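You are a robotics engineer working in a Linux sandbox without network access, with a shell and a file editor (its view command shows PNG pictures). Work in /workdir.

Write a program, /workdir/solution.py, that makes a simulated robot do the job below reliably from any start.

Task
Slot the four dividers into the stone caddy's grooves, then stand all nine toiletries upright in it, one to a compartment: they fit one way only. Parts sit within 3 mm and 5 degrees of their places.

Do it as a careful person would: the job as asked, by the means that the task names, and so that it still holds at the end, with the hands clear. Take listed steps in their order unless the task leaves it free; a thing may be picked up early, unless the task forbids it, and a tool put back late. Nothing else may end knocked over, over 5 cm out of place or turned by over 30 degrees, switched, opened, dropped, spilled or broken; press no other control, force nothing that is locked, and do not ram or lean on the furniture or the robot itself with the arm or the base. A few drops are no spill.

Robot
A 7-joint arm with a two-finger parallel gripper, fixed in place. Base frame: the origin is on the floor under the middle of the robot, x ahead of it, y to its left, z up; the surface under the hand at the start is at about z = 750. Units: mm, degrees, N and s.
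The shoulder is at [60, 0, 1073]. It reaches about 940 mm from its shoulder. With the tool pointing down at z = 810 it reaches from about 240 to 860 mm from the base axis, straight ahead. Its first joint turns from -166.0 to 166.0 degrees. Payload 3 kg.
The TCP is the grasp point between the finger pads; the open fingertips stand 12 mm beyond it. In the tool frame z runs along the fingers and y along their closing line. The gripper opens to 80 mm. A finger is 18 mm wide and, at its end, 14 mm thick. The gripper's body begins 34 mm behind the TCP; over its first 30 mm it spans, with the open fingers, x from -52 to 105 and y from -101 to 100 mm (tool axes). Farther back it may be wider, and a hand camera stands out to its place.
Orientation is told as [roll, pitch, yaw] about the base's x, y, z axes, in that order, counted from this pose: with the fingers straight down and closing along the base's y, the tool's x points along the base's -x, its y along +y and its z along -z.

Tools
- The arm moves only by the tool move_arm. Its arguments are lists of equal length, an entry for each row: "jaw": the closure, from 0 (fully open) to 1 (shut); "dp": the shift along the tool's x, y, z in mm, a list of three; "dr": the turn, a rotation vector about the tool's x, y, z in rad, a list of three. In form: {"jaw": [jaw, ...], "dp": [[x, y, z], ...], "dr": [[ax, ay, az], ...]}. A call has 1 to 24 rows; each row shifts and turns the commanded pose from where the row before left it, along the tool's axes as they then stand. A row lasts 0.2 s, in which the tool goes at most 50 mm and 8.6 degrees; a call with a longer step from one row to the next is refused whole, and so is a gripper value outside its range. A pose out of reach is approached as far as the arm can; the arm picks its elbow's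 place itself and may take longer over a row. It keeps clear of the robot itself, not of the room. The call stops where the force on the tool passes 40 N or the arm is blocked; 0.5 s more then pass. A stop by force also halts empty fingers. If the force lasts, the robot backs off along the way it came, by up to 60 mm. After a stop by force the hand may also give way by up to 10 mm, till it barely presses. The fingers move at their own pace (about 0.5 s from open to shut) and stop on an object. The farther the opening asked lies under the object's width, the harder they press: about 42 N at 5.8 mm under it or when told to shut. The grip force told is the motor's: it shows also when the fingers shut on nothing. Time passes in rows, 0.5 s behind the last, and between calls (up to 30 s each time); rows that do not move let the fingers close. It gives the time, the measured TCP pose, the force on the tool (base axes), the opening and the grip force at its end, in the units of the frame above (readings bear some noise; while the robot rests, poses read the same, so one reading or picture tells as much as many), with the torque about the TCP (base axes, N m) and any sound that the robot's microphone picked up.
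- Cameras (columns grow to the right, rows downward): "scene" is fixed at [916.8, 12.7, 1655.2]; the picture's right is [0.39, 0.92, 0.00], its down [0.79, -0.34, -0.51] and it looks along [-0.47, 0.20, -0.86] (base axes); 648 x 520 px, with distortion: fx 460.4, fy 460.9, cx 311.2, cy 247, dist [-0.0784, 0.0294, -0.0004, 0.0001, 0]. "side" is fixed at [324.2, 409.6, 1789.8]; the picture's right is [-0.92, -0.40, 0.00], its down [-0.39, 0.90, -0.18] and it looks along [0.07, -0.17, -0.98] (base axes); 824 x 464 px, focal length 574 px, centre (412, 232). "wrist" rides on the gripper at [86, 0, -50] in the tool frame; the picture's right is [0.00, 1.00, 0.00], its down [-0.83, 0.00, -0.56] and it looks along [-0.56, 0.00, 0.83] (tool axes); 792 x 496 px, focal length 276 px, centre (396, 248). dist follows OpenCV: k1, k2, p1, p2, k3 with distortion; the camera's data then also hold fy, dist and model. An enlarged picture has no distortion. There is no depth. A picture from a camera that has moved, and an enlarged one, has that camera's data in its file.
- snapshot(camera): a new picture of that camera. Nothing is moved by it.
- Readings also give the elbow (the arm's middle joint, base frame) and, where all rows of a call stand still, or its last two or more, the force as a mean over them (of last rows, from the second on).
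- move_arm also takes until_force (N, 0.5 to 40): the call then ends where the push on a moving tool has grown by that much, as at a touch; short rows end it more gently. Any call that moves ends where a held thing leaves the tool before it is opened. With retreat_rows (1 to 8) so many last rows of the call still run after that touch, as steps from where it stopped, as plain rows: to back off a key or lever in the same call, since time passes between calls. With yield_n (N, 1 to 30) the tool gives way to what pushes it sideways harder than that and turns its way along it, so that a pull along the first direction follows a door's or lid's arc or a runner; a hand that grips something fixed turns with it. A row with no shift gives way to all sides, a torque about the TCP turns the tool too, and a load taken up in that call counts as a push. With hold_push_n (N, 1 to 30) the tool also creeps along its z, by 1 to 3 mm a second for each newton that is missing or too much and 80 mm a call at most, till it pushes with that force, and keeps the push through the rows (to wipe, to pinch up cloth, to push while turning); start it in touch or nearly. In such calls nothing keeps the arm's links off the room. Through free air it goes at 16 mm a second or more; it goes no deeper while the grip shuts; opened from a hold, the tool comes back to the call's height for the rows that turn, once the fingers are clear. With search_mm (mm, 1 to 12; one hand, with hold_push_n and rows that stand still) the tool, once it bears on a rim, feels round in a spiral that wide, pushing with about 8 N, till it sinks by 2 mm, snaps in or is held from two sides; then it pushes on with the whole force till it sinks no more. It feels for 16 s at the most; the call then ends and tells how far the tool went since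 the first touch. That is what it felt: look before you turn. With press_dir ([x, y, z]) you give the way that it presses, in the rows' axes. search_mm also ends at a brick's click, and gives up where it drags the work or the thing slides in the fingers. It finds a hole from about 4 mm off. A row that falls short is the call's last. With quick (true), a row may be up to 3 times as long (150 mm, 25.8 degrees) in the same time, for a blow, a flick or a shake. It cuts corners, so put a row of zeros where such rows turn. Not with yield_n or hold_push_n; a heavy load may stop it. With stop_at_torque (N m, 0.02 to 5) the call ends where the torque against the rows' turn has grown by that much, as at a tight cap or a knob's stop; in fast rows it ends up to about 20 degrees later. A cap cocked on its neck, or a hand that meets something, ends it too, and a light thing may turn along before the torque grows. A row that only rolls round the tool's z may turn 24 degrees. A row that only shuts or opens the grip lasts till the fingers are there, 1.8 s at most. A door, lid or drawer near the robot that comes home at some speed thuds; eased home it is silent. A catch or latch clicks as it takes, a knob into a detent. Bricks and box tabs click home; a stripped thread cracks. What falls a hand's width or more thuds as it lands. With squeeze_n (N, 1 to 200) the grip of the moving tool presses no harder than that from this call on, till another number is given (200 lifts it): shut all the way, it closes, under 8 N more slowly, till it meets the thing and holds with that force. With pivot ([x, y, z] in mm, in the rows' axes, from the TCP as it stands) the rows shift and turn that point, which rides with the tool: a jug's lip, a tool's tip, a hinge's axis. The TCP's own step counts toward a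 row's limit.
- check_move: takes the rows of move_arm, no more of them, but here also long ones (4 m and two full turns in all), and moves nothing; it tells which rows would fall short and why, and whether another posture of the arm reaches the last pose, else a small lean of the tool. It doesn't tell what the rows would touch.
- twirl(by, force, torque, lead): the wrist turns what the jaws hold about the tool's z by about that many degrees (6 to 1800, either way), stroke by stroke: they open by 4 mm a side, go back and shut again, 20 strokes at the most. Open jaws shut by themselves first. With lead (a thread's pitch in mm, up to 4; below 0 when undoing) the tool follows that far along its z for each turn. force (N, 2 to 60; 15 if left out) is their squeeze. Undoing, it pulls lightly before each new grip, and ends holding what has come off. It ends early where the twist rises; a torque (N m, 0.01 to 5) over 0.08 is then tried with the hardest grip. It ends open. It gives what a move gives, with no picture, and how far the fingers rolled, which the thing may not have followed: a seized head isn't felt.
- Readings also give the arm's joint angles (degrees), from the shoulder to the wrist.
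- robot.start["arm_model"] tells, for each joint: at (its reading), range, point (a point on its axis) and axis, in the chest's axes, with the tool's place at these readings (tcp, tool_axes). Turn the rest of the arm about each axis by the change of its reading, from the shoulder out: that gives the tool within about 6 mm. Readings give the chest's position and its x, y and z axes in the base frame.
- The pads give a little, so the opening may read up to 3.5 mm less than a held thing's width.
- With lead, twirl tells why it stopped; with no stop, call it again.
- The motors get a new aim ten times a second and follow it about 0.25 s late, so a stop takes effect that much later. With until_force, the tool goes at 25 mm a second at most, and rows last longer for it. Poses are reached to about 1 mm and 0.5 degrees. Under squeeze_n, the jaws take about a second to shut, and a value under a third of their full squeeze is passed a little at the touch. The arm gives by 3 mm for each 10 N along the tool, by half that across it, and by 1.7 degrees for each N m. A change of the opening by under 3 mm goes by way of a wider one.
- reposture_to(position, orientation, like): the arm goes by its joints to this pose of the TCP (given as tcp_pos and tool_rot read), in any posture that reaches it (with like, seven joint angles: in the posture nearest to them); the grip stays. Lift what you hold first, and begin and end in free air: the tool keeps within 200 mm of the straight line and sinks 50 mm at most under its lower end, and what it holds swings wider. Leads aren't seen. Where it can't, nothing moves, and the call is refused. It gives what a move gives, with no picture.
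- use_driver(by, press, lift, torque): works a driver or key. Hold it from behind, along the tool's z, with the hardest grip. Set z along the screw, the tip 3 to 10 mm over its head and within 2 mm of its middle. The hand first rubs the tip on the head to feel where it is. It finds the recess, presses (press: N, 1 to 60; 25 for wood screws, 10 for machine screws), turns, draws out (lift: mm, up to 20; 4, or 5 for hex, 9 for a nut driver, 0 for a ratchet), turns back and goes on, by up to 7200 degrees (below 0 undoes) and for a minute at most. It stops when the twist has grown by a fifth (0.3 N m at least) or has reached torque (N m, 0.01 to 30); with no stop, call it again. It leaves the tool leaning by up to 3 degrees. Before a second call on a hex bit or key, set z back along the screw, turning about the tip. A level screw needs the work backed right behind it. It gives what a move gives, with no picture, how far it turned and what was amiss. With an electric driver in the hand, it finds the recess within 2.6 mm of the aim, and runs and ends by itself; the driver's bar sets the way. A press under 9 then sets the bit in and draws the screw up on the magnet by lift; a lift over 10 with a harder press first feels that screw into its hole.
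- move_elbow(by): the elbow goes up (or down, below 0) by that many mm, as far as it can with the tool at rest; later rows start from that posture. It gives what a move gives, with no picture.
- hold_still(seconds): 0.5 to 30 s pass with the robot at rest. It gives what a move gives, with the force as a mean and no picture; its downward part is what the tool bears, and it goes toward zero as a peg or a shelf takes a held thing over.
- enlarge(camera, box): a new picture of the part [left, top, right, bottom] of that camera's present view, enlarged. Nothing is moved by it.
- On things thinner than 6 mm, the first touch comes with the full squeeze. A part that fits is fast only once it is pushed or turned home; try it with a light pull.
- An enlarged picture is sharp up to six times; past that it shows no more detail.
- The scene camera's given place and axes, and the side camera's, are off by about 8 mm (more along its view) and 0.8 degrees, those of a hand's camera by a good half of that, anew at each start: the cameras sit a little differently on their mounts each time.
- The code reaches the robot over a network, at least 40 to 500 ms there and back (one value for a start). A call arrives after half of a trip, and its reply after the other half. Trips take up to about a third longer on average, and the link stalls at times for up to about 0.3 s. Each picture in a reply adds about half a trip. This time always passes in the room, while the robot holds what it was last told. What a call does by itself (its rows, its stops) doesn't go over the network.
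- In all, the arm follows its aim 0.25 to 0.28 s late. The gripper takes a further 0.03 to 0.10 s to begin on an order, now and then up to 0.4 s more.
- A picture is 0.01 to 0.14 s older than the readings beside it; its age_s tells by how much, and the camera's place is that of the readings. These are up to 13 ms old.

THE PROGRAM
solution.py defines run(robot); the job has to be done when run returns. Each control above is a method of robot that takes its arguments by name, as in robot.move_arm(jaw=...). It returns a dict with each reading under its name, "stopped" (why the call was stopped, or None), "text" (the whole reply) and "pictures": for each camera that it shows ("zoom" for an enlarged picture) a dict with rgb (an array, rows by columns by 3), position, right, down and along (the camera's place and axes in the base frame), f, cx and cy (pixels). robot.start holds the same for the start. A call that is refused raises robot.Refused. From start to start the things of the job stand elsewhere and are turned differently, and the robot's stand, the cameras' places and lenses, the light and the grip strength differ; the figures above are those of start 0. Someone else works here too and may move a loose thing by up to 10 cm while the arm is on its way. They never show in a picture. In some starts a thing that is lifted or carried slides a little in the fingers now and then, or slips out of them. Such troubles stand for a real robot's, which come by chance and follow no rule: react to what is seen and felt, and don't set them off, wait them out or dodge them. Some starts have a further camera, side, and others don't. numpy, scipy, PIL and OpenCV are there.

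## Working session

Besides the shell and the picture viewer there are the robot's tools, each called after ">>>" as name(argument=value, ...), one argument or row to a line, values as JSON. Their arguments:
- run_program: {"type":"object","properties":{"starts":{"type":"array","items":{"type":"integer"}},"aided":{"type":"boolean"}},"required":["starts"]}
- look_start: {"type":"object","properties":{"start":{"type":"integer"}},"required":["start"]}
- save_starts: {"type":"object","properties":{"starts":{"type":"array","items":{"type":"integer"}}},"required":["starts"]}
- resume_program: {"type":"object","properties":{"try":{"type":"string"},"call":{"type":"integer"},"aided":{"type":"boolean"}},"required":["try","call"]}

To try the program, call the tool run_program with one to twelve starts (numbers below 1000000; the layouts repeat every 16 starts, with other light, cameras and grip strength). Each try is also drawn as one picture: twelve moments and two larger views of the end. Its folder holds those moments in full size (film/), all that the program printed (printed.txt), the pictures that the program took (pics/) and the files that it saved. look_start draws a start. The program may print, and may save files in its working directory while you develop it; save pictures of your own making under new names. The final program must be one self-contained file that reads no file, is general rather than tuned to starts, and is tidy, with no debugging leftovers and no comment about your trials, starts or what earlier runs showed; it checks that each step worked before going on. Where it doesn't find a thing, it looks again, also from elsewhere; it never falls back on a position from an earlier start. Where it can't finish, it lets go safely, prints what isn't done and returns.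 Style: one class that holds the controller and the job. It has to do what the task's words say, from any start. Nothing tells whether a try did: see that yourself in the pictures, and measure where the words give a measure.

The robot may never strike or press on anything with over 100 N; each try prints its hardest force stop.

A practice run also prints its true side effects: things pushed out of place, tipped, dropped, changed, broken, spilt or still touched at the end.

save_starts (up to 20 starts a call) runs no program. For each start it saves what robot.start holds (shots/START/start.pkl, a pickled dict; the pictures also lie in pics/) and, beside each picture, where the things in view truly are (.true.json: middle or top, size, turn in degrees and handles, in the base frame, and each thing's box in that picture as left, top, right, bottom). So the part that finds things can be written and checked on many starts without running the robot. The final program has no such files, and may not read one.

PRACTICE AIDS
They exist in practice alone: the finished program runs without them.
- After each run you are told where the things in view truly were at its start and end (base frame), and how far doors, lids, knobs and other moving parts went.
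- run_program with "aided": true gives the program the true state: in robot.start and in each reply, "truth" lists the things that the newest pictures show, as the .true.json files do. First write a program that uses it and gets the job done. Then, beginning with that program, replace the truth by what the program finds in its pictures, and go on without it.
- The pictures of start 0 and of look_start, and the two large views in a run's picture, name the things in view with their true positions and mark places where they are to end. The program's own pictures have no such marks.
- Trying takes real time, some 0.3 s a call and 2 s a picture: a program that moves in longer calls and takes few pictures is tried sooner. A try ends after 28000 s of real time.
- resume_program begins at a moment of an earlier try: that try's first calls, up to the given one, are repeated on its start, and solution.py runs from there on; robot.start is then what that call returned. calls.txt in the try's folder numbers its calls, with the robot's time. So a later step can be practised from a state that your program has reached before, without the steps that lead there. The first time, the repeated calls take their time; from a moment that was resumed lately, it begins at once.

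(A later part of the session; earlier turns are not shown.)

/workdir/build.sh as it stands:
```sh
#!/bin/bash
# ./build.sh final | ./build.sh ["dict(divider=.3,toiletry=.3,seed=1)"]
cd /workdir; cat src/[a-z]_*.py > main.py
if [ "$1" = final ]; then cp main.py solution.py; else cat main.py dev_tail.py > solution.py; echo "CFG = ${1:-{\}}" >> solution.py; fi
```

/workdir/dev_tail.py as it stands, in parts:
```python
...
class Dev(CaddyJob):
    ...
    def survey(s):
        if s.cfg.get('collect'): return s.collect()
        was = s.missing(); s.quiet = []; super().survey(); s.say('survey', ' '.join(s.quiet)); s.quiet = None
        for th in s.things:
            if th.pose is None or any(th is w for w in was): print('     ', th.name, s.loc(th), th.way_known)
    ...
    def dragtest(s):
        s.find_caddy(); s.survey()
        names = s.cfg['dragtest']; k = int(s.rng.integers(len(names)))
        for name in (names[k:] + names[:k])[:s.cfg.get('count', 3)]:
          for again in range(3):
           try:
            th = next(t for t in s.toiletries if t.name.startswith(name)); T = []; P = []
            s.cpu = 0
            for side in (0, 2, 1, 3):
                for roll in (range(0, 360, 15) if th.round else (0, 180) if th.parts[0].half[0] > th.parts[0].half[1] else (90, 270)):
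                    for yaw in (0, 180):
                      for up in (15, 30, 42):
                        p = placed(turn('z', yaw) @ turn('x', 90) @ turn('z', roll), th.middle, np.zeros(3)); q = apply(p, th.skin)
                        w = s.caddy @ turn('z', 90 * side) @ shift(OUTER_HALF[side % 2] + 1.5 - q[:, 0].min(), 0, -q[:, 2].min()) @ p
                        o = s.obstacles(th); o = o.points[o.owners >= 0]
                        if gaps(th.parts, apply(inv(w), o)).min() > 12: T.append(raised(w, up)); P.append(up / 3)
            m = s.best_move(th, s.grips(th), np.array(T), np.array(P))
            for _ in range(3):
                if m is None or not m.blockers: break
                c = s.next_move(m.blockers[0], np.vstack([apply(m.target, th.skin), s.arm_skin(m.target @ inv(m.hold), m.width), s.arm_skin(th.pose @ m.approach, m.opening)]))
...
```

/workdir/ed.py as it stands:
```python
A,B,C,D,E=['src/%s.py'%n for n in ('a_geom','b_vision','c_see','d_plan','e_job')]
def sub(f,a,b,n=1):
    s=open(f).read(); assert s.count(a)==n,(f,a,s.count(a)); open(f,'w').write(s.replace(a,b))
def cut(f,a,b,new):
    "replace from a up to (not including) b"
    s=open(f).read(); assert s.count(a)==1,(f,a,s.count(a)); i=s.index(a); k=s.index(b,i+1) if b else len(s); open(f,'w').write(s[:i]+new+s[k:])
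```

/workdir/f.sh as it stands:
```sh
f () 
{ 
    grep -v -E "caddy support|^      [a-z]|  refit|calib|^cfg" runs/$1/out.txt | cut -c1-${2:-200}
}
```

```bash
cd /workdir; . ./f.sh; head -30 runs/021_start83/out.txt | cut -c1-220; cat src/c_see.py | sed -n 1,330p
```

```text
cfg {'dragtest': ['hair', 'lip', 'rose', 'hair', 'soap', 'talc'], 'count': 3, 'limit': 1500, 'force': 1}
     caddy support 0.99
     caddy support 0.79
     caddy support 0.98
     caddy support 0.97
     caddy support 0.95
     caddy support 0.98
     caddy support 0.96
     caddy support 0.97
#14 p7 t31 calib 7 0.16 [-2.2 -3.2  2. ] [604.3 306.9 758.2] -44.95
#28 p14 t60 survey F:hair=0.61 F:talc=0.85 F:rose=0.75 F:scen=0.76 F:nail=0.84 F:cott=0.93 F:soap=0.92 F:lip =0.83 F:cold=0.95
      long divider [ 100.  -122.1    0.2] tilt 0.7 yaw 180.0 ERR [-0.1 -1.  -0.6] ttilt 0 True
      long divider [ -99.9 -164.2   -0.2] tilt 0.9 yaw -0.1 ERR [-0.2 -0.5 -1.1] ttilt 0 True
      short divider [  99.8 -164.4    0.3] tilt 1.2 yaw -180.0 ERR [-0.  -0.6 -0.6] ttilt 180 True
      short divider [ -99.8 -122.1    0.3] tilt 0.9 yaw 0.1 ERR [-0.4 -0.8 -0.5] ttilt 180 True
      cold cream jar [150.2  -9.8   0.2] tilt 0.4 yaw 44.1 ERR [-0.4 -0.2 -0.6] ttilt 0 True
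      lip balm [-176.2  -33.9    0.3] tilt 0.6 yaw 38.3 ERR [-0.2 -0.9 -0.6] ttilt 0 True
      soap carton [-242.2   16.2   -0.1] tilt 0.2 yaw 117.7 ERR [-0.6 -0.6 -0.9] ttilt 0 True
      cotton bud box [336.8 -27.7  -9.3] tilt 0.3 yaw 137.7 ERR [ 0.2 -0.9 -1.1] ttilt 0 True
      nail polish [237.6  19.3  -0.3] tilt 0.4 yaw -149.9 ERR [-0.2 -0.2 -1.1] ttilt 0 True
      scent bottle [-329.  -122.1   -9.5] tilt 1.2 yaw 94.6 ERR [-0.4 -0.8 -1.3] ttilt 0 True
      rose water bottle [159.3  85.3  -0.7] tilt 0.2 yaw 72.9 ERR [ 0.3 -0.1 -1.5] ttilt 0 True
      talc tin [-369.8  -32.4   -9.1] tilt 0.9 yaw 29.2 ERR [-0.9 -0.6 -0.9] ttilt 0 True
      hair oil bottle [-345.9   36.    -9.4] tilt 0.5 yaw 49.1 ERR [-0.6 -0.8 -1.3] ttilt 0 True
#28 p14 t60 MOVE lip balm to [32.  91.  54.5] up 0.0 cost 32.7 tilt 53/40 w 25/37 tcp [-0. -0. 52.] cpu 0
#31 p15 t76   refit lip balm 0.33 [-176.5  -33.9   -0. ] tilt 0.0 yaw 38.3 ERR [-0.6 -0.4 -0.8] ttilt 0
Traceback (most recent call last):
  File "solution.py", line 2273, in run
    try: dev_job(p, CFG).run()
         ~~~~~~~~~~~~~~~~~~~^^

class CaddyJob:
    """The robot's controller, its picture of the table, and the job."""

    def __init__(self, robot):
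        self.robot = robot
        self.take_reply(robot.start)    # sets the tool's pose, the opening, force and torque
        self.aim, self.jaw = self.tool, 0.0     # as commanded
        self.trim = np.zeros(3)         # what the arm lacks of its aim, as learnt in short steps
        self.shoulder = (np.array(robot.start["chest position"], float)
                         + robot.start["arm_model"]["point"][0])
        self.mount = np.eye(4)          # the wrist camera's true pose, from its told pose
        self.stone = np.ones(3)         # the colour of the caddy's rim in that camera
        self.caddy = None
        self.dividers, self.toiletries = make_dividers(), make_toiletries()
        self.things = self.dividers + self.toiletries
        self.racks = []                 # points on the racks that the dividers were found in
        self.held = None                # the thing in the fingers
        self.hold = None                # its pose in the tool's frame
        self.sighting = None            # how it was last seen there

    # ------------------------------------------------------------ looking

    def picture(self, points=None):
        """A picture from the wrist, enlarged round the points if any are given."""
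        if points is None:
            view = make_view(self.robot.snapshot(camera="wrist")["pictures"]["wrist"])
        else:
            wide = make_view(self.robot.start["pictures"]["wrist"])
            wide.camera = self.tool @ WRIST_CAMERA @ self.mount
            pixels = project(wide, points)
            middle = np.clip((pixels.min(0) + pixels.max(0)) / 2, 50, wide.size - 50)
            half = wide.size * np.clip(((np.ptp(pixels, axis=0) + 40) / wide.size).max(), 0.2, 1) / 2
            corner = np.clip(middle - half, 0, wide.size - 2 * half)
            box = [int(value) for value in (*corner, *(corner + 2 * half))]
            view = make_view(self.robot.enlarge(camera="wrist", box=box)["pictures"]["zoom"])
        self.tool = view.told @ inv(WRIST_CAMERA)
        view.hand = [(self.tool, part) for part in fingers(self.width) + PALM[:1]]
        return self.calibrated(view)

    def calibrated(self, view):
        view.camera, view.stone, view.maps = view.told @ self.mount, self.stone, {}
        return view

    def look_from(self, eye, target, heading, points=None):
        """Picture the target from the eye's place, or as near to it as the arm gets."""
        yaw = bearing(target - self.shoulder) + heading
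        ahead = apply(turn("z", -yaw), target - eye)
        tilt = np.clip(25 - np.degrees(np.arctan2(ahead[0], -ahead[2])), -25, 22)
        tool = placed(turn("z", yaw) @ turn("y", tilt) @ DOWN, WRIST_CAMERA[:3, 3], eye)
        self.travel(self.within_reach(tool, EASY_SPAN - 10))
        return self.picture(points)

    def look_round(self, target, points):
        """Close pictures of the points round a target, from four sides."""
        facing = bearing(target - self.shoulder)
        return [self.look_from(target + apply(turn("z", facing + heading), (-back, 0, height)),
                               target, heading, points)
                for heading, back, height in ((-85, 140, 200), (0, -70, 250), (0, 140, 200),
                                              (85, 140, 200))]

    def overview(self, forward=-160.0, height=400.0, sweep=(0, -230, 230)):
        """Pictures that cover the board and the table round it."""
        self.set_opening(FULL_OPENING)
        views = []
        for x in sweep:
            eye = apply(self.caddy, (x, forward, height))
            target = apply(self.caddy, (x, forward + 70, 0))
            heading = bearing(self.caddy[:3, 1]) - bearing(target - self.shoulder)
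            views.append(self.look_from(eye, target, wrapped(heading)))
        return views

    def fit_caddy(self, view, guess, radius):
        """The caddy as one view shows it within `radius` of a guess: pose, support, matches."""
        rims = [rim_edges(outer) for outer in (False, True)]
        grey = cv2.GaussianBlur(np.log(view.rgb.mean(2) + 10), (0, 0),
                                0.7 * pixels_per_mm(view, guess[:3, 3]))
        slope = np.hypot(*np.gradient(grey))
        slope = np.minimum(slope, np.percentile(slope, 97))
        slope = cv2.GaussianBlur(slope, (0, 0), pixels_per_mm(view, guess[:3, 3]))
        corners = np.vstack([rim[0] for rim in rims])[::4]
        grid = np.arange(-radius, radius + 1, 2.0)
        offsets, nearer = lattice(grid, grid, [0]), unit((view.camera - guess)[:3, 3])

        def search(pose):
            fit = sample(slope, project(view, apply(pose, corners) + offsets[:, None])).mean(1)
            return fit.max(), shift(offsets[fit.argmax()]) @ pose

        def matcher(pose, reach):
            matches = []
            for points, directions in rims if reach > 1 else rims[:1]:
                points, eye = apply(pose, points), view.camera[:3, 3]
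                normals = unit(np.cross(directions @ pose[:3, :3].T, points - eye))
                clear = ~screened(eye, points, view.hand, 3.0)
                pixels = max(2, round(reach * pixels_per_mm(view, pose[:3, 3])))
                matches.append(match_edges(view, points[clear], normals[clear], pixels))
            return matches

        fits = []
        for distance in range(-24, 25, 8):
            pose = max((search(shift(distance * nearer) @ guess @ turn("z", yaw))
                        for yaw in np.linspace(-radius / 5, radius / 5, 7)), key=by_merit)[1]
            fits.append(fit_pose(matcher, pose, apply(pose, (0, 0, RIM)), np.eye(3),
                                 (9, 9, 9, 1, 1, 5), (4, 3, 2, 1, 0.6)))
        return max(fits, key=lambda fit: fit[1])

    def calibrate(self, sightings):
        """Solve for the caddy's pose and the camera's mount from (pose, matches) of many views."""
        guess, drift = self.caddy, np.zeros(10)
        prior = np.diag(np.array([6, 6, 8, 0.6, 0.6, 0.6, 50, 50, 50, 10.0]) ** -2)
        for scale in (50, 20, 5, 2, 1, 0.7, 0.7, 0.7):
            rows = []
            for pose, match in sightings:
                camera = self.calibrated(match.view).camera
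                points = apply(self.caddy @ inv(pose), match.points)
                miss, gradient = misses(match, points)
                swing = np.radians(np.cross(points - camera[:3, 3], gradient))
                twist = np.radians(np.cross(points - self.caddy[:3, 3], gradient))
                rows.append(np.c_[miss, -gradient @ camera[:3, :3], -swing @ camera[:3, :3],
                                  gradient, twist[:, 2]])
            rows = np.vstack(rows)
            drift += robust_step(rows[:, 0], rows[:, 1:], scale, drift, prior)
            self.mount = shift(drift[:3]) @ spin(drift[3:6])
            self.caddy = shift(drift[6:9]) @ guess @ turn("z", drift[9])
        return np.median(np.abs(rows[:, 0]))

    def find_caddy(self):
        """Locate the caddy, and calibrate the wrist camera on it.  Tells if that worked."""
        views = [make_view(picture) for picture in self.robot.start["pictures"].values()]
        for attempt in range(6):
            self.mount, self.caddy = np.eye(4), board_guesses(views)[attempt % 3]
            try:
                views.append(self.overview(sweep=(0,))[0])
                if self.study_caddy(views[-1]):
                    return True
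            except Exception as setback:
                print(f"Setback: {setback}.")
        return False

    def study_caddy(self, wide):
        pose, support, matches = max(
            (self.fit_caddy(wide, self.caddy @ turn("z", yaw), 40) for yaw in (0, 180)),
            key=lambda fit: fit[1])
        if support < 0.7:
            return False
        self.caddy = (shift(*pose[:2, 3], TABLE_Z + BOARD_THICKNESS)
                      @ turn("z", bearing(pose[:3, 0])))
        sightings = [(pose, matches[0])]
        rim = apply(self.caddy, rim_edges(True)[0])
        target = apply(self.caddy, (0, 0, RIM))
        facing = bearing(target - self.shoulder)
        for heading, back, height in ((-80, 130, 190), (-75, 10, 250), (0, 150, 170),
                                      (0, 20, 240), (80, 130, 190), (85, 10, 250)):
            eye = target + apply(turn("z", facing + heading), (-back, 0, height))
            view = self.look_from(eye, target, heading, rim)
            pose, support, matches = self.fit_caddy(view, self.caddy, 20)
            if support > 0.78:
                sightings.append((pose, matches[0]))
        if len(sightings) < 5 or self.calibrate(sightings) > 0.6:
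            return False
        band = apply(self.caddy, rim_edges(True)[0] * (0.96, 0.96, 1))
        self.stone = np.median(sample(wide.rgb, project(self.calibrated(wide), band)), 0)
        return True

    def ground(self, points):
        """The height of the table, the board or the caddy's floor under each point."""
        local = apply(inv(self.caddy), points)[..., :2]
        on_board = (np.abs(local - BOARD_MIDDLE) < BOARD_HALF).all(-1)
        in_caddy = (np.abs(local) < OUTER_HALF).all(-1)
        return self.caddy[2, 3] + np.where(in_caddy, FLOOR, np.where(on_board, 0, -BOARD_THICKNESS))

    def screens(self, view, thing):
        """What may hide a thing in a view, as (pose, solid)."""
        return (view.hand + [(self.caddy, wall) for wall in CADDY_WALLS]
                + [(other.pose, part) for other in self.things
                   if other is not thing and other.pose is not None for part in other.parts])

    def fit_thing(self, thing, pose, views, spread, reaches, frame=None):
        """Fit a thing's outline: (merit from 0 to 1, pose).

        `spread` is in the base's axes, or about the given frame.
        """
        screens = [self.screens(view, thing) for view in views]

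        def matcher(pose, reach):
            matches = []
            for view, around in zip(views, screens):
                scale = pixels_per_mm(view, pose[:3, 3])
                for part, points, normals in visible_outlines(view, thing, pose,
                                                              max(1.0, 3 / scale), around):
                    if len(points):
                        matches.append(match_edges(view, points, normals,
                                                   max(2, round(reach * scale)), part.colour))
            return matches

        if frame is None:
            frame = shift(apply(pose, thing.parts[0].mid))
        pose, support, _ = fit_pose(matcher, pose, frame[:3, 3], frame[:3, :3], spread, reaches)
        agreement = self.agreement(thing, [pose], views)[0].item()
        return support * np.sqrt(agreement) * self.plausible(thing, pose), pose

    def plausible(self, thing, pose):
        """From 0 to 1: a thing can't be sunk into the ground, float, or be off the table."""
        points = apply(pose, thing.skin)
        heights = points[:, 2] - self.ground(points)
        middle = apply(inv(self.caddy) @ pose, thing.middle)[:2]
        on_table = (middle > SEARCH_AREA[0]).all() and (middle < SEARCH_AREA[1]).all()
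        gap = 0 if thing is self.held else heights.min()
        if gap > 6:
            below = apply(inv(pose), self.obstacles(thing).points)
            gap = min(gap, gaps(thing.parts, below).min())
        return on_table * ramp(np.percentile(heights, 5), -10, -4) * ramp(gap, 14, 6)

    def agreement(self, thing, poses, views, offsets=np.zeros((1, 3)), careful=True):
        """How well the views show the thing, from 0 to 1, for each pose (rows) and offset.

        Also returns the length of outline in sight.  If `careful`, other things may hide it.
        """
        total, count = np.zeros((2, len(poses), len(offsets)))
        for view in views:
            around = self.screens(view, thing) if careful else []
            for row, pose in enumerate(poses):
                for part, points, normals in visible_outlines(view, thing, pose, 5.0, around):
                    if len(points):
                        marks, seen = outline_marks(view, part, points + offsets[:, None], normals)
                        weight = 1.0 if part is thing.parts[0] else 0.6
                        total[row] += weight * marks.sum(1)
                        count[row] += weight * seen.sum(1)
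        return total / (count + 3), 5.0 * count

    def best_fit(self, thing, poses, views, offsets, spread, frame=None, count=3):
        """Try the poses with each of the offsets, and refine the best: (merit, pose)."""
        marks = self.agreement(thing, poses, views, offsets, careful=False)[0]
        return max((self.fit_thing(thing, shift(offsets[marks[row].argmax()]) @ poses[row], views,
                                   spread, (5, 4, 3, 2, 1), frame)
                    for row in np.argsort(-marks.max(1))[:count]), key=by_merit)

    def colour_map(self, thing, views, heights, step):
        """Columns of the given heights over the ground: their middles, a map of how well all views
        show the thing's colour there, and which of them are in the work area."""
        axes = [np.arange(low - 40, high + 40, step) for low, high in SEARCH_AREA.T]
        local = lattice(*axes, [0])
        within = ((local[:, :2] > SEARCH_AREA[0]) & (local[:, :2] < SEARCH_AREA[1])).all(1)
        cells = apply(self.caddy, local)
        cells[:, 2] = self.ground(cells)
        columns = cells + np.reshape(heights, (-1, 1, 1)) * UP
        total, count = np.zeros((2, len(cells)), np.float32)
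        for view in views:
            pixels = project(view, columns)
            others = [screen for screen in self.screens(view, thing) if screen[0] is not self.caddy]
            seen = sample(uncovered(view, others), pixels)
            total += (seen * sample(body_likeness(view, thing.parts[0].colour), pixels)).mean(0)
            count += seen.mean(0)
        colour = ((total / np.maximum(count, 1.5)) ** 2).reshape(len(axes[0]), -1)
        return columns.mean(0), colour, within & (gaps(KEEP_OUT, local) > 8)

    def likely_poses(self, thing, views):
        """Sets of poses, standing and then lying, at blobs of a toiletry's colour and size."""
        body, step = thing.parts[0], 4.0
        rests = [(np.eye(4), 10 if thing.round else 180)]
        rests += [(turn("x", 90) @ turn("z", roll), 360 if len(thing.parts) > 1 else 180)
                  for roll in ((0,) if thing.round else (0, 90))]
        disc = cv2.getStructuringElement(cv2.MORPH_ELLIPSE, [int(3.2 * norm(body.half[:2]) / step) | 1] * 2)
        maps = []
        for rest, _ in rests:
            heights = np.abs(rest[2, :3]) @ body.half * np.array([0.1, 1, 1.9])
            cells, blobs, within = self.colour_map(thing, views, heights, step)
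            blobs = cv2.GaussianBlur(cv2.morphologyEx(blobs, cv2.MORPH_TOPHAT, disc), (0, 0),
                                     0.6 * body.half[:2].mean() / step)
            maps.append((cells, blobs.ravel() * within))
        for _ in range(5):
            for (rest, turns), (cells, merit) in zip(rests, maps):
                spot = cells[merit.argmax()]
                if merit.max() > 0.04:
                    yield [placed(turn("z", yaw) @ rest, body.mid, spot)
                           for yaw in range(0, turns, 10)]
                merit[norm(cells[:, :2] - spot[:2], axis=1) < 30] = 0

    def find_toiletry(self, thing, views):
        """The best fit of a toiletry that stands or lies on the ground: (merit, pose)."""
        best = (0.0, None)
        for count, poses in enumerate(self.likely_poses(thing, views)):
            best = max(best, self.best_fit(thing, poses, views, square(18), (8, 8, 4, 4, 4, 15)),
                       key=by_merit)
            if best[0] > (0.8 if count < 2 else 0.68):
                break
        return best

    def wooden_strips(self, thing, views):
        """Poses of upright dividers under strips of wood of about their length."""
        step = 2.0
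        cells, wood, within = self.colour_map(thing, views, DIVIDER_HEIGHT - 1, step)
        local = lattice(np.arange(-56, 57) * step, np.arange(-56, 57) * step, [0])
        merit, way = np.zeros((2, *wood.shape), np.float32)
        for yaw in np.arange(0, 180, 2.0):
            along, across = np.abs(apply(turn("z", -yaw), local)[:, :2].T)
            inside = (along < 68) & (across < 2)
            beside = (along < 68) & (np.abs(across - 12) < 2)
            beyond = (np.abs(along - 98) < 12) & (across < 2)
            kernel = inside / inside.sum() - beside / beside.sum() - beyond / beyond.sum()
            response = cv2.filter2D(wood, -1, kernel.reshape(113, 113).astype(np.float32))
            way[response > merit] = yaw
            merit = np.maximum(merit, response)
        on_board = self.ground(cells) > self.caddy[2, 3] - 1
        merit, way = merit.ravel() * (within & on_board), way.ravel() + bearing(self.caddy[:3, 0])
        for _ in range(7):
            best = merit.argmax()
            if merit[best] < 0.2:
                return
            strip = shift(cells[best]) @ turn("z", way[best])
            yield raised(strip, 1 - DIVIDER_HEIGHT)
            merit[(np.abs(apply(inv(strip), cells)[:, :2]) < (90, 14)).all(1)] = 0

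    def missing_dividers(self):
        """One divider of each kind of which any is sought in the racks."""
        return list({thing.name: thing for thing in self.dividers
                     if thing.pose is None and thing.lost_at is None}.values())

    def find_dividers(self, views):
        """Look closely at each strip of wood, from either side, till no divider is missing."""
        for guess in self.wooden_strips(self.missing_dividers()[0], views):
            middle = apply(guess, (0, 0, DIVIDER_HEIGHT / 2))
            corners = apply(guess, lattice((-105, 105), (-15, 15), (0, DIVIDER_HEIGHT)))
            side = guess[:3, 1] * np.sign(guess[:3, 1] @ (middle - self.shoulder))
            heading = bearing(side) - bearing(middle - self.shoulder)
            for eye in middle + 215 * UP + 105 * np.array([side, -side]):
                close = [self.look_from(eye, middle, heading, corners)]
                if self.identify_divider(guess, close, views):
                    break
            if not self.missing_dividers():
```

```bash
cd /workdir; sed -n 330,625p src/c_see.py
```

```text
            if not self.missing_dividers():
                return

    def identify_divider(self, guess, close, views):
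        """Tell which of the missing dividers, if any, is near the guess, and which way round."""
        offsets = lattice(np.arange(-24, 25, 2.0), (-3, 0, 3), [0]) @ guess[:3, :3].T
        fits = []
        for thing in self.missing_dividers():
            pose = self.best_fit(thing, [guess], close, offsets, (4, 4, 1, 1, 1, 3))[1]
            merit, pose = self.fit_thing(thing, pose, close + views, (3, 3, 2, 2, 2, 2), (2, 1))
            if merit > CONFIRMED and self.levelled(thing, pose) is not None:
                fits.append((thing, pose))
        thing = self.read_notches(fits, close)
        if thing is not None and len(self.racks) < len(self.dividers) and not self.seated(thing):
            rack = placed(guess, (0, 0, 0), (*thing.pose[:2, 3], guess[2, 3]))
            self.racks.append(apply(rack, RACK_SKIN))
        return thing is not None

    def read_notches(self, fits, views):
        """Of (divider, pose) fits, adopt the one and the way round that the notches bear out."""
        readings = sorted(((max(notch_marks(view, thing, way) for view in views), thing, way)
                           for thing, pose in fits
                           for way in [pose] + [flipped(thing, pose, axis) for axis in "xyz"]),
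                          key=by_merit, reverse=True)
        if not readings or readings[0][0] < readings[1][0] + 0.2:
            return None
        _, thing, pose = readings[0]
        thing.pose, thing.way_known = pose, True
        return thing

    def swarm(self, thing, views, spots, scatter):
        """Distinct poses in any attitude near the spots that fit a thing's colours, best first."""
        chance, clues = np.random.default_rng(0), []
        for part in thing.parts:
            points = np.vstack([chance.permutation(part.core)[:12], chance.permutation(skin(part))])
            points = points[:48 if part is thing.parts[0] else 20]
            clues.append((part.colour, points - np.sign(points - part.mid) * 0.7 - thing.middle))
        maps = []
        for view in views:
            screens = self.screens(view, thing)
            layers = {}
            for colour, _ in clues:
                unexplained = uncovered(view, [one for one in screens if one[1].colour == colour])
                worth = body_likeness(view, colour) * unexplained + 1.5 * (likeness(view, colour) - 1)
                layers[colour] = cv2.GaussianBlur(worth.astype(np.float32), (0, 0), 1.5)
            maps.append((view, depth_map(view, screens), layers))

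        def score(turns, places):
            total = np.zeros(len(places))
            for colour, points in clues:
                points = points @ turns.transpose(0, 2, 1) + places[:, None]
                ever = np.zeros(points.shape[:2], bool)
                for view, depths, layers in maps:
                    pixels = project(view, points)
                    ahead = (points - view.camera[:3, 3]) @ view.camera[:3, 2]
                    seen = in_frame(view, pixels) & (ahead < sample(depths, pixels) + 2)
                    total += (seen * sample(layers[colour], pixels)).sum(1) / len(views)
                    ever |= seen
                sunk = ramp(self.ground(points) - points[..., 2], 1, 6)
                total -= (0.3 * ~ever + 2 * sunk).sum(1)
            return total

        distinct = []
        for pose in breed(score, spots, scatter):
            pose = pose @ shift(-thing.middle)
            shape = KDTree(apply(pose, thing.skin))
            if all(shape.query(apply(other, thing.skin[::3]))[0].max() > 7 for other in distinct):
                distinct.append(pose)
        return distinct

    def seek(self, thing, views):
        """Search for a thing that may lie anyhow: in the views, and then from close by."""
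        if thing.doubted_at is not None and self.study_closely(thing, thing.doubted_at):
            return
        maps = [self.colour_map(thing, views, height, 5.0) for height in (4, 25, 55)]
        cells = np.vstack([cells for cells, _, _ in maps])
        blobs = np.hstack([(blob - cv2.blur(blob, (25, 25))).ravel() * within
                           for _, blob, within in maps])
        guesses = self.swarm(thing, views, cells[np.argsort(-blobs)[:250]], 8)[:12]
        fits = [self.fit_thing(thing, pose, views, (5, 5, 5, 8, 8, 8), (5, 3, 2)) for pose in guesses]
        if not thing.notches:
            fits.append(self.find_toiletry(thing, views))
        visited = []
        for merit, guess in sorted(fits, key=by_merit, reverse=True):
            if merit < HINTED or len(visited) == 3:
                break
            middle = apply(guess, thing.middle)
            if all(norm(middle - spot) > 40 for spot in visited):
                visited.append(middle)
                if self.study_closely(thing, guess):
                    return

    def study_closely(self, thing, guess):
        """Find a thing's pose near a rough guess, from pictures all round it."""
        middle = apply(guess, thing.middle)
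        margin = lattice((-18, 18), (-18, 18), (-10, 10))
        views = self.look_round(middle, np.vstack(apply(guess, thing.skin) + margin[:, None]))
        guesses = [guess] + self.swarm(thing, views, middle[None], 12)[:10]
        merit, pose = max((self.fit_thing(thing, pose, views, (5, 5, 5, 8, 8, 8), (5, 4, 3, 2, 1))
                           for pose in guesses), key=by_merit)
        if merit < CONFIRMED:
            return False
        pose = self.fit_resting(thing, pose, views)[1]
        if thing.notches:
            if self.read_notches([(thing, pose)], views) is None:
                thing.pose, thing.way_known = pose, False
        else:
            self.adopt(thing, pose)
        return True

    def adopt(self, thing, pose):
        """Take a toiletry's pose.  One without a cap is taken to stand on its foot only if it
        can't have turned over."""
        if len(thing.parts) == 1 and pose[2, 2] < 0:
            pose = flipped(thing, pose, "x")
        tumbled = thing.lost_at is not None and (
            thing.lost_at[2, 2] < 0.9 or norm((pose - thing.lost_at)[:2, 3]) > 40)
        thing.pose = pose
        thing.way_known = len(thing.parts) > 1 or (pose[2, 2] > 0.8 and not tumbled)

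    def study_label(self, thing):
        """Tell the top of a carton or jar from its foot: their print is off the middle."""
        middle = apply(thing.pose, thing.parts[0].mid)
        facing = bearing(middle - self.shoulder)
        area, height = 0, 0
        for heading, side in ((0, 1), (0, -1), (-80, 1), (-80, -1), (80, 1), (80, -1)):
            eye = middle + apply(turn("z", facing + heading), (side * 140, 0, 200))
            view = self.look_from(eye, middle, heading, apply(thing.pose, thing.skin))
            area, height = max((area, height), print_on(view, thing, self.screens(view, thing)))
            if area > 250:
                break
        if area > 50:
            if (height > thing.height / 2) == thing.round:
                thing.pose = flipped(thing, thing.pose, "x")
            thing.way_known = True

    def levelled(self, thing, pose):
        """The pose made to rest flat on the ground, or None if it isn't near to that."""
        up = pose[2, :3]
        if thing.round and abs(up[2]) < 0.7:
            face = unit(up * (1, 1, 0))
        else:
            face = np.sign(up) * (np.abs(up) == np.abs(up).max())
        middle, lean = apply(pose, thing.parts[0].mid), angle_between(face, up)
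        level = spin(unit(np.cross(pose[:3, :3] @ face, UP)) * lean) @ pose
        level = placed(level, thing.parts[0].mid, middle)
        gap = apply(level, thing.skin)[:, 2].min() - self.ground(middle)
        return raised(level, -gap) if lean < 3.5 and abs(gap) < 4 else None

    def fit_resting(self, thing, pose, views):
        """Refine the pose of a thing at rest, flat on the ground if it is so: (merit, pose)."""
        level = self.levelled(thing, pose)
        if level is None:
            return self.fit_thing(thing, pose, views, (1.5, 1.5, 1, 1, 1, 1.5), (3, 2, 1))
        return self.fit_thing(thing, level, views, (2.5, 2.5, 0.1, 0.05, 0.05, 3), (3, 2, 1))

    def refit(self, thing, views, radius):
        """Seek a thing at its pose, or else within `radius` of it: (merit, pose)."""
        near = self.fit_resting(thing, thing.pose, views)
        merit, pose = self.best_fit(thing, [thing.pose], views, square(radius), (4, 4, 2, 2, 2, 5))
        return self.fit_resting(thing, pose, views) if merit > near[0] + 0.15 else near

    def in_sight(self, thing, views):
        """The share of a thing's outline that the best of the views shows."""
        whole = 4 * np.sort(thing.parts[0].half)[1:].sum()
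        return max(self.agreement(thing, [thing.pose], [view])[1].item() for view in views) / whole

    def doubt(self, thing):
        """Forget a thing's pose, unless a search has already borne it out.  Tells if it did."""
        if thing.doubted_at is not None:
            if norm(apply(thing.doubted_at, thing.middle) - apply(thing.pose, thing.middle)) < 6:
                return False
        thing.pose, thing.doubted_at = None, thing.pose
        return True

    def confirm(self, thing, views, radius):
        merit, pose = self.refit(thing, views, radius)
        if merit > CONFIRMED:
            thing.pose = pose
        else:
            self.doubt(thing)

    def missing(self):
        return [thing for thing in self.things if thing.pose is None]

    def survey(self):
        """Look over the table: confirm the loose things that are known, and seek the others."""
        views = []
        for forward, height in ((-160, 400), (20, 380), (-90, 270)):
            views += self.overview(forward, height)
            for thing in self.things:
                if (thing.pose is not None and not self.seated(thing)
                        and self.in_sight(thing, views) > 0.3):
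                    self.confirm(thing, views, 6)
            for thing in reversed(self.missing()):
                if thing.lost_at is None and not thing.notches:
                    merit, pose = self.find_toiletry(thing, views)
                    if merit > FOUND:
                        self.adopt(thing, pose)
            if self.missing_dividers():
                self.find_dividers(views)
            for thing in self.missing():
                if thing.lost_at is not None or thing.doubted_at is not None or len(views) > 3:
                    self.seek(thing, views)
            if not self.missing():
                return

    def review(self, thing):
        """Look again at a thing from above it.  Tells if it and its neighbours are as thought."""
        views, was = [self.picture()], apply(thing.pose, thing.middle)
        if self.in_sight(thing, views) > 0.15:
            self.confirm(thing, views, 12)
        for other in self.toiletries:
            if (other is not thing and other.pose is not None and not self.seated(other)
                    and norm(other.pose[:3, 3] - was) < 280 and self.in_sight(other, views) > 0.5
                    and self.refit(other, views, 3)[0] < CONFIRMED and self.doubt(other)):
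                return False
        return thing.pose is not None and norm(apply(thing.pose, thing.middle) - was) < 4

    def still_there(self, thing):
        """A last look at a thing, with the fingers just over it."""
        views = [self.picture()]
        merit = self.fit_thing(thing, thing.pose, views, (1,) * 6, (3, 2, 1))[0]
        return self.in_sight(thing, views) < 0.15 or merit > 0.7 * CONFIRMED or not self.doubt(thing)

    def fit_hold(self, hold, views, spread):
        """Fit the held thing in the tool's frame: (merit, hold)."""
        merit, pose = self.fit_thing(self.held, self.tool @ hold, views, spread, (3, 2, 1, 0.6),
                                     self.tool)
        return merit, inv(self.tool) @ pose

    def search_hold(self, view):
        """Seek the held thing wherever it may have slid and swung to: its likeliest hold."""
        thing, downward = self.held, self.tool[2, :3] * (-1, 0, -1)
        holds = np.array([shift(slide) @ turn("y", pitch) @ self.hold
                          for slide in lattice((-15, 0, 15), [0], (-15, 0, 15))
                          for pitch in range(-100, 101, 4)])
        slides = square(7.5, 2.5)[:, [0, 2, 1]]
        marks, lengths = self.agreement(thing, self.tool @ holds, [view],
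                                        slides @ self.tool[:3, :3].T, careful=False)
        marks *= ramp(lengths, 0, 100)
        guesses = [shift(slides[marks[row].argmax()]) @ holds[row]
                   for row in np.argsort(-marks.max(1))[:20]]
        guesses += [shift(slide * downward) @ turn("y", pitch) @ self.hold
                    for slide in range(0, 21, 4) for pitch in range(-12, 13, 4)]

        def rating(fit):
            length = self.agreement(thing, [self.tool @ fit[1]], [view])[1].item()
            swing = abs(turn_of(fit[1] @ inv(self.hold))[1])
            return fit[0] * ramp(length, -60, 100) - 0.05 * ramp(swing, 0, 20)

        return max((self.fit_hold(guess, [view], (3, 0.2, 3, 0.1, 3, 0.1)) for guess in guesses),
                   key=rating)[1]

    def note_hold(self, planned, resting):
        """Measure how a thing sits in the fingers that have just closed on it.  Tells if that is
        about as planned.

        The pads square it up across them; the rest follows from where it rests.
        """
        thing, self.hold = self.held, planned
        views = [self.picture(apply(self.tool @ planned, thing.skin))]
        if resting:
            error = inv(self.tool) @ thing.pose @ inv(planned)
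            self.hold = shift(error[:3, 3] * (1, 0, 1)) @ turn("y", turn_of(error)[1]) @ planned
            level = shift(self.tool[:3, 3]) @ pointing_down(self.tool[:3, 1])
            merit, pose = self.fit_thing(thing, self.tool @ self.hold, views,
                                         (1.5, 0.1, 0.1, 0.05, 0.05, 0.05), (3, 2, 1, 0.6), level)
            if merit > CONFIRMED:
                self.hold = inv(self.tool) @ pose
        merit, seen = self.fit_hold(self.hold, views, IN_HAND)
        self.sighting = Record(merit=merit, seen=seen if merit > CONFIRMED else self.hold)
        thing.pose = self.tool @ self.hold
        return merit > HINTED or not resting or self.in_sight(thing, views) < 0.25

    def check_hold(self, margin=0.18):
        """See whether the held thing has slid or swung since it was last seen, and allow for it
        if that fits better by the margin.  Tells if the thing could be made out.

        A slight shift is taken relative to the last sighting, so that the fit's own bias cancels.
        """
        last = self.sighting
        views = [self.picture(apply(self.tool @ self.hold, self.held.skin))]
        unmoved = max(self.fit_hold(hold, views, UNMOVED)[0] for hold in (last.seen, self.hold))
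        if unmoved > max(last.merit, FOUND) - margin / 2:
            return True
        merit, seen = self.fit_hold(last.seen, views, IN_HAND)
        hold, found = seen @ inv(last.seen) @ self.hold, self.search_hold(self.picture())
        views = [self.picture(apply(self.tool @ found, self.held.skin))]
        better, found = self.fit_hold(found, views, IN_HAND)
        if better > merit + 0.05:
            merit, seen, hold = better, found, found
        if merit > max(unmoved + margin, CONFIRMED):
            self.hold, self.sighting = hold, Record(merit=merit, seen=seen)
        self.held.pose = self.tool @ self.hold
        return max(merit, unmoved) > max(0.55 * last.merit, 0.7 * CONFIRMED)
```

```bash
cd /workdir; export OMP_NUM_THREADS=1; cat > /tmp/e3.py <<'E'
import sys; sys.path.insert(0,'/workdir')
from ed import *
sub('dev_tail.py',"            s.cpu = 0\n            for side in (0, 2, 1, 3):","            s.cpu = 0\n            if th.pose is None: s.survey()\n            for side in ((0, 2) if th.round else (0, 2, 1, 3)):")
sub('dev_tail.py',"for up in (15, 30, 42):","for up in (8, 15, 22, 30, 42):")
E
python3 /tmp/e3.py; ./build.sh "dict(dragtest=['hair','lip','rose','hair','soap','talc'],count=3,limit=1400,force=1)"; python3 -c "import solution"
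```

```text
(no output)
```

>>> run_program(
  starts=[80,83,84,92],
  aided=true,
)

```text
start 80: the program ran to its end; ended at 1402 s after 588 calls; force stops 0; side effects: none; picture: runs/022_start80/film.png
truly, at the start (base frame, mm): long divider middle [382.0, 227.0, 774.0], turned -45.0 degrees; short divider middle [524.0, 86.0, 774.0], turned 135.0 degrees; long divider middle [554.0, 115.0, 774.0], turned 135.0 degrees; short divider middle [412.0, 257.0, 774.0], turned -45.0 degrees; cold cream jar middle [797.0, 97.0, 784.0], turned -45.0 degrees; lip balm middle [268.0, 333.0, 791.0], turned -24.0 degrees; soap carton middle [337.0, 346.0, 794.0], turned 79.0 degrees; cotton bud box middle [661.0, 132.0, 799.0], turned 130.0 degrees; nail polish middle [722.0, 41.0, 799.0], turned 134.0 degrees; scent bottle middle [382.0, 439.0, 804.0], turned 110.0 degrees; rose water bottle middle [772.0, 173.0, 810.0], turned -22.0 degrees; talc tin middle [495.0, 410.0, 816.0], turned -40.0 degrees; hair oil bottle middle [297.0, 516.0, 810.0], turned 166.0 degrees; stone caddy middle [569.0, 272.0, 779.0], turned -45.0 degrees; black work board middle [534.0, 237.0, 760.0], turned -45.0 degrees
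truly, at the end (base frame, mm): long divider middle [382.0, 227.0, 774.0], turned -45.0 degrees; short divider middle [524.0, 86.0, 774.0], turned 135.0 degrees; long divider middle [554.0, 115.0, 774.0], turned 135.0 degrees; short divider middle [412.0, 257.0, 774.0], turned -45.0 degrees; cold cream jar middle [797.0, 97.0, 784.0], turned -45.0 degrees; lip balm middle [573.0, 196.0, 801.0], turned 161.0 degrees; soap carton middle [337.0, 346.0, 794.0], turned 79.0 degrees; cotton bud box middle [308.0, 463.0, 790.0], turned -135.0 degrees; nail polish middle [673.0, -7.0, 799.0], turned 134.0 degrees; scent bottle middle [220.0, 432.0, 795.0], turned 135.0 degrees; rose water bottle middle [733.0, 278.0, 762.0], turned -135.0 degrees; talc tin middle [495.0, 410.0, 816.0], turned -40.0 degrees; hair oil bottle middle [525.0, 300.0, 829.0], turned 16.0 degrees; stone caddy middle [569.0, 272.0, 779.0], turned -45.0 degrees; black work board middle [534.0, 237.0, 760.0], turned -45.0 degrees; bottle cap middle [964.0, 343.0, 955.0], turned -153.0 degrees
truly, parts that move: right wardrobe door turns from 0 (shut) to 86 (open) degrees: 0 at the start, 0 to 0 on the way, 0 at the end
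Setback the arm didn't get there (None)
Traceback (most recent call last):
SystemExit: dev time limit
calls 588 pics 130 sim 1402.0 real 880 cpu 183

start 83: the program ran to its end; ended at 1183 s after 546 calls; force stops 0; side effects: none; picture: runs/022_start83/film.png
truly, at the start (base frame, mm): long divider middle [418.0, 262.0, 774.0], turned -45.0 degrees; short divider middle [559.0, 121.0, 774.0], turned 135.0 degrees; long divider middle [589.0, 151.0, 774.0], turned 135.0 degrees; short divider middle [448.0, 292.0, 774.0], turned -45.0 degrees; cold cream jar middle [704.0, 194.0, 784.0], turned 179.0 degrees; lip balm middle [456.0, 408.0, 791.0], turned 3.0 degrees; soap carton middle [445.0, 490.0, 794.0], turned -107.0 degrees; cotton bud box middle [823.0, 50.0, 790.0], turned 93.0 degrees; nail polish middle [786.0, 153.0, 799.0], turned 166.0 degrees; scent bottle middle [286.0, 453.0, 795.0], turned -130.0 degrees; rose water bottle middle [777.0, 255.0, 810.0], turned 28.0 degrees; talc tin middle [321.0, 545.0, 807.0], turned -15.0 degrees; hair oil bottle middle [386.0, 578.0, 810.0], turned -43.0 degrees; black work board middle [569.0, 272.0, 760.0], turned -45.0 degrees; stone caddy middle [605.0, 308.0, 779.0], turned -45.0 degrees
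truly, at the end (base frame, mm): long divider middle [418.0, 262.0, 774.0], turned -45.0 degrees; short divider middle [559.0, 121.0, 774.0], turned 135.0 degrees; long divider middle [589.0, 151.0, 774.0], turned 135.0 degrees; short divider middle [448.0, 292.0, 774.0], turned -45.0 degrees; cold cream jar middle [704.0, 194.0, 784.0], turned 180.0 degrees; lip balm middle [609.0, 230.0, 801.0], turned -57.0 degrees; soap carton middle [445.0, 490.0, 794.0], turned -107.0 degrees; cotton bud box middle [823.0, 50.0, 790.0], turned 93.0 degrees; nail polish middle [786.0, 153.0, 799.0], turned 166.0 degrees; scent bottle middle [286.0, 453.0, 795.0], turned -130.0 degrees; rose water bottle middle [574.0, 265.0, 820.0], turned 135.0 degrees; talc tin middle [321.0, 545.0, 807.0], turned -15.0 degrees; hair oil bottle middle [561.0, 334.0, 829.0], turned -110.0 degrees; stone caddy middle [605.0, 308.0, 779.0], turned -45.0 degrees; black work board middle [569.0, 272.0, 760.0], turned -45.0 degrees; kettle lid middle [809.0, 593.0, 925.0], turned 32.0 degrees
calls 546 pics 116 sim 1183.0 real 787 cpu 153

start 84: the program ran to its end; ended at 1393 s after 544 calls; force stops 0; side effects: none; picture: runs/022_start84/film.png
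truly, at the start (base frame, mm): long divider middle [489.0, 192.0, 774.0], turned -45.0 degrees; short divider middle [630.0, 50.0, 774.0], turned 135.0 degrees; long divider middle [660.0, 80.0, 774.0], turned 135.0 degrees; short divider middle [518.0, 221.0, 774.0], turned -45.0 degrees; cold cream jar middle [753.0, 103.0, 784.0], turned -45.0 degrees; lip balm middle [579.0, 390.0, 791.0], turned 116.0 degrees; soap carton middle [379.0, 288.0, 794.0], turned 133.0 degrees; cotton bud box middle [817.0, 156.0, 799.0], turned 56.0 degrees; nail polish middle [858.0, -60.0, 790.0], turned -23.0 degrees; scent bottle middle [458.0, 515.0, 795.0], turned 145.0 degrees; rose water bottle middle [764.0, 380.0, 801.0], turned 137.0 degrees; talc tin middle [432.0, 402.0, 816.0], turned -110.0 degrees; hair oil bottle middle [508.0, 433.0, 819.0], turned -4.0 degrees; black work board middle [640.0, 202.0, 760.0], turned -45.0 degrees; stone caddy middle [675.0, 237.0, 779.0], turned -45.0 degrees
truly, at the end (base frame, mm): long divider middle [489.0, 192.0, 774.0], turned -45.0 degrees; short divider middle [630.0, 50.0, 774.0], turned 135.0 degrees; long divider middle [660.0, 80.0, 774.0], turned 135.0 degrees; short divider middle [518.0, 221.0, 774.0], turned -45.0 degrees; cold cream jar middle [753.0, 103.0, 784.0], turned -45.0 degrees; lip balm middle [527.0, 378.0, 791.0], turned 132.0 degrees; soap carton middle [574.0, 295.0, 773.0], turned -128.0 degrees; cotton bud box middle [817.0, 156.0, 799.0], turned 56.0 degrees; nail polish middle [858.0, -60.0, 790.0], turned -23.0 degrees; scent bottle middle [458.0, 515.0, 795.0], turned 145.0 degrees; rose water bottle middle [645.0, 195.0, 820.0], turned 134.0 degrees; talc tin middle [432.0, 402.0,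 816.0], turned -110.0 degrees; hair oil bottle middle [631.0, 264.0, 829.0], turned -147.0 degrees; stone caddy middle [675.0, 237.0, 779.0], turned -45.0 degrees; black work board middle [640.0, 202.0, 760.0], turned -45.0 degrees; kettle lid middle [880.0, 522.0, 925.0], turned 32.0 degrees
calls 544 pics 137 sim 1392.2 real 831 cpu 155

start 92: the program ran to its end; ended at 1239 s after 572 calls; force stops 0; side effects: none; picture: runs/022_start92/film.png
truly, at the start (base frame, mm): long divider middle [489.0, 192.0, 774.0], turned -45.0 degrees; short divider middle [630.0, 50.0, 774.0], turned 135.0 degrees; long divider middle [660.0, 80.0, 774.0], turned 135.0 degrees; short divider middle [518.0, 221.0, 774.0], turned -45.0 degrees; cold cream jar middle [747.0, -72.0, 784.0], turned 161.0 degrees; lip balm middle [400.0, 474.0, 782.0], turned -71.0 degrees; soap carton middle [504.0, 299.0, 794.0], turned -94.0 degrees; cotton bud box middle [897.0, 8.0, 794.0], turned -134.0 degrees; nail polish middle [866.0, -76.0, 790.0], turned -154.0 degrees; scent bottle middle [443.0, 515.0, 795.0], turned -35.0 degrees; rose water bottle middle [828.0, 308.0, 801.0], turned -179.0 degrees; talc tin middle [570.0, 368.0, 816.0], turned 109.0 degrees; hair oil bottle middle [373.0, 298.0, 819.0], turned -11.0 degrees; right wardrobe door middle [215.0, 767.0, 1231.0], turned to 0.0 degrees (shut 0.0, open 86.0)
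truly, at the end (base frame, mm): long divider middle [489.0, 192.0, 774.0], turned -45.0 degrees; short divider middle [630.0, 50.0, 774.0], turned 135.0 degrees; long divider middle [660.0, 80.0, 774.0], turned 135.0 degrees; short divider middle [518.0, 221.0, 774.0], turned -45.0 degrees; cold cream jar middle [747.0, -72.0, 784.0], turned 160.0 degrees; lip balm middle [680.0, 161.0, 801.0], turned -133.0 degrees; soap carton middle [504.0, 299.0, 794.0], turned -94.0 degrees; cotton bud box middle [897.0, 8.0, 794.0], turned -134.0 degrees; nail polish middle [866.0, -76.0, 790.0], turned -154.0 degrees; scent bottle middle [443.0, 515.0, 795.0], turned -35.0 degrees; rose water bottle middle [644.0, 196.0, 820.0], turned -45.0 degrees; talc tin middle [810.0, 67.0, 816.0], turned 45.0 degrees; hair oil bottle middle [641.0, 590.0, 773.0], turned -117.0 degrees; kettle lid middle [880.0, 522.0, 925.0], turned 32.0 degrees; white tray middle [612.0, 702.0, 758.0], turned -53.0 degrees; face cloth middle [603.0, 712.0, 764.0], its own corners [[518.0, 596.0, 773.0], [468.0, 672.0, 773.0], [683.0, 821.0, 770.0], [734.0, 743.0, 767.0]], 37% lying open
truly, parts that move: right wardrobe door turns from 0 (shut) to 86 (open) degrees: 0 at the start, 0 to 0 on the way, 0 at the end
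Setback: the rose water bottle slipped out of the fingers.
Setback: the hair oil bottle slipped out of the fingers.
calls 572 pics 139 sim 1238.9 real 818 cpu 184
```

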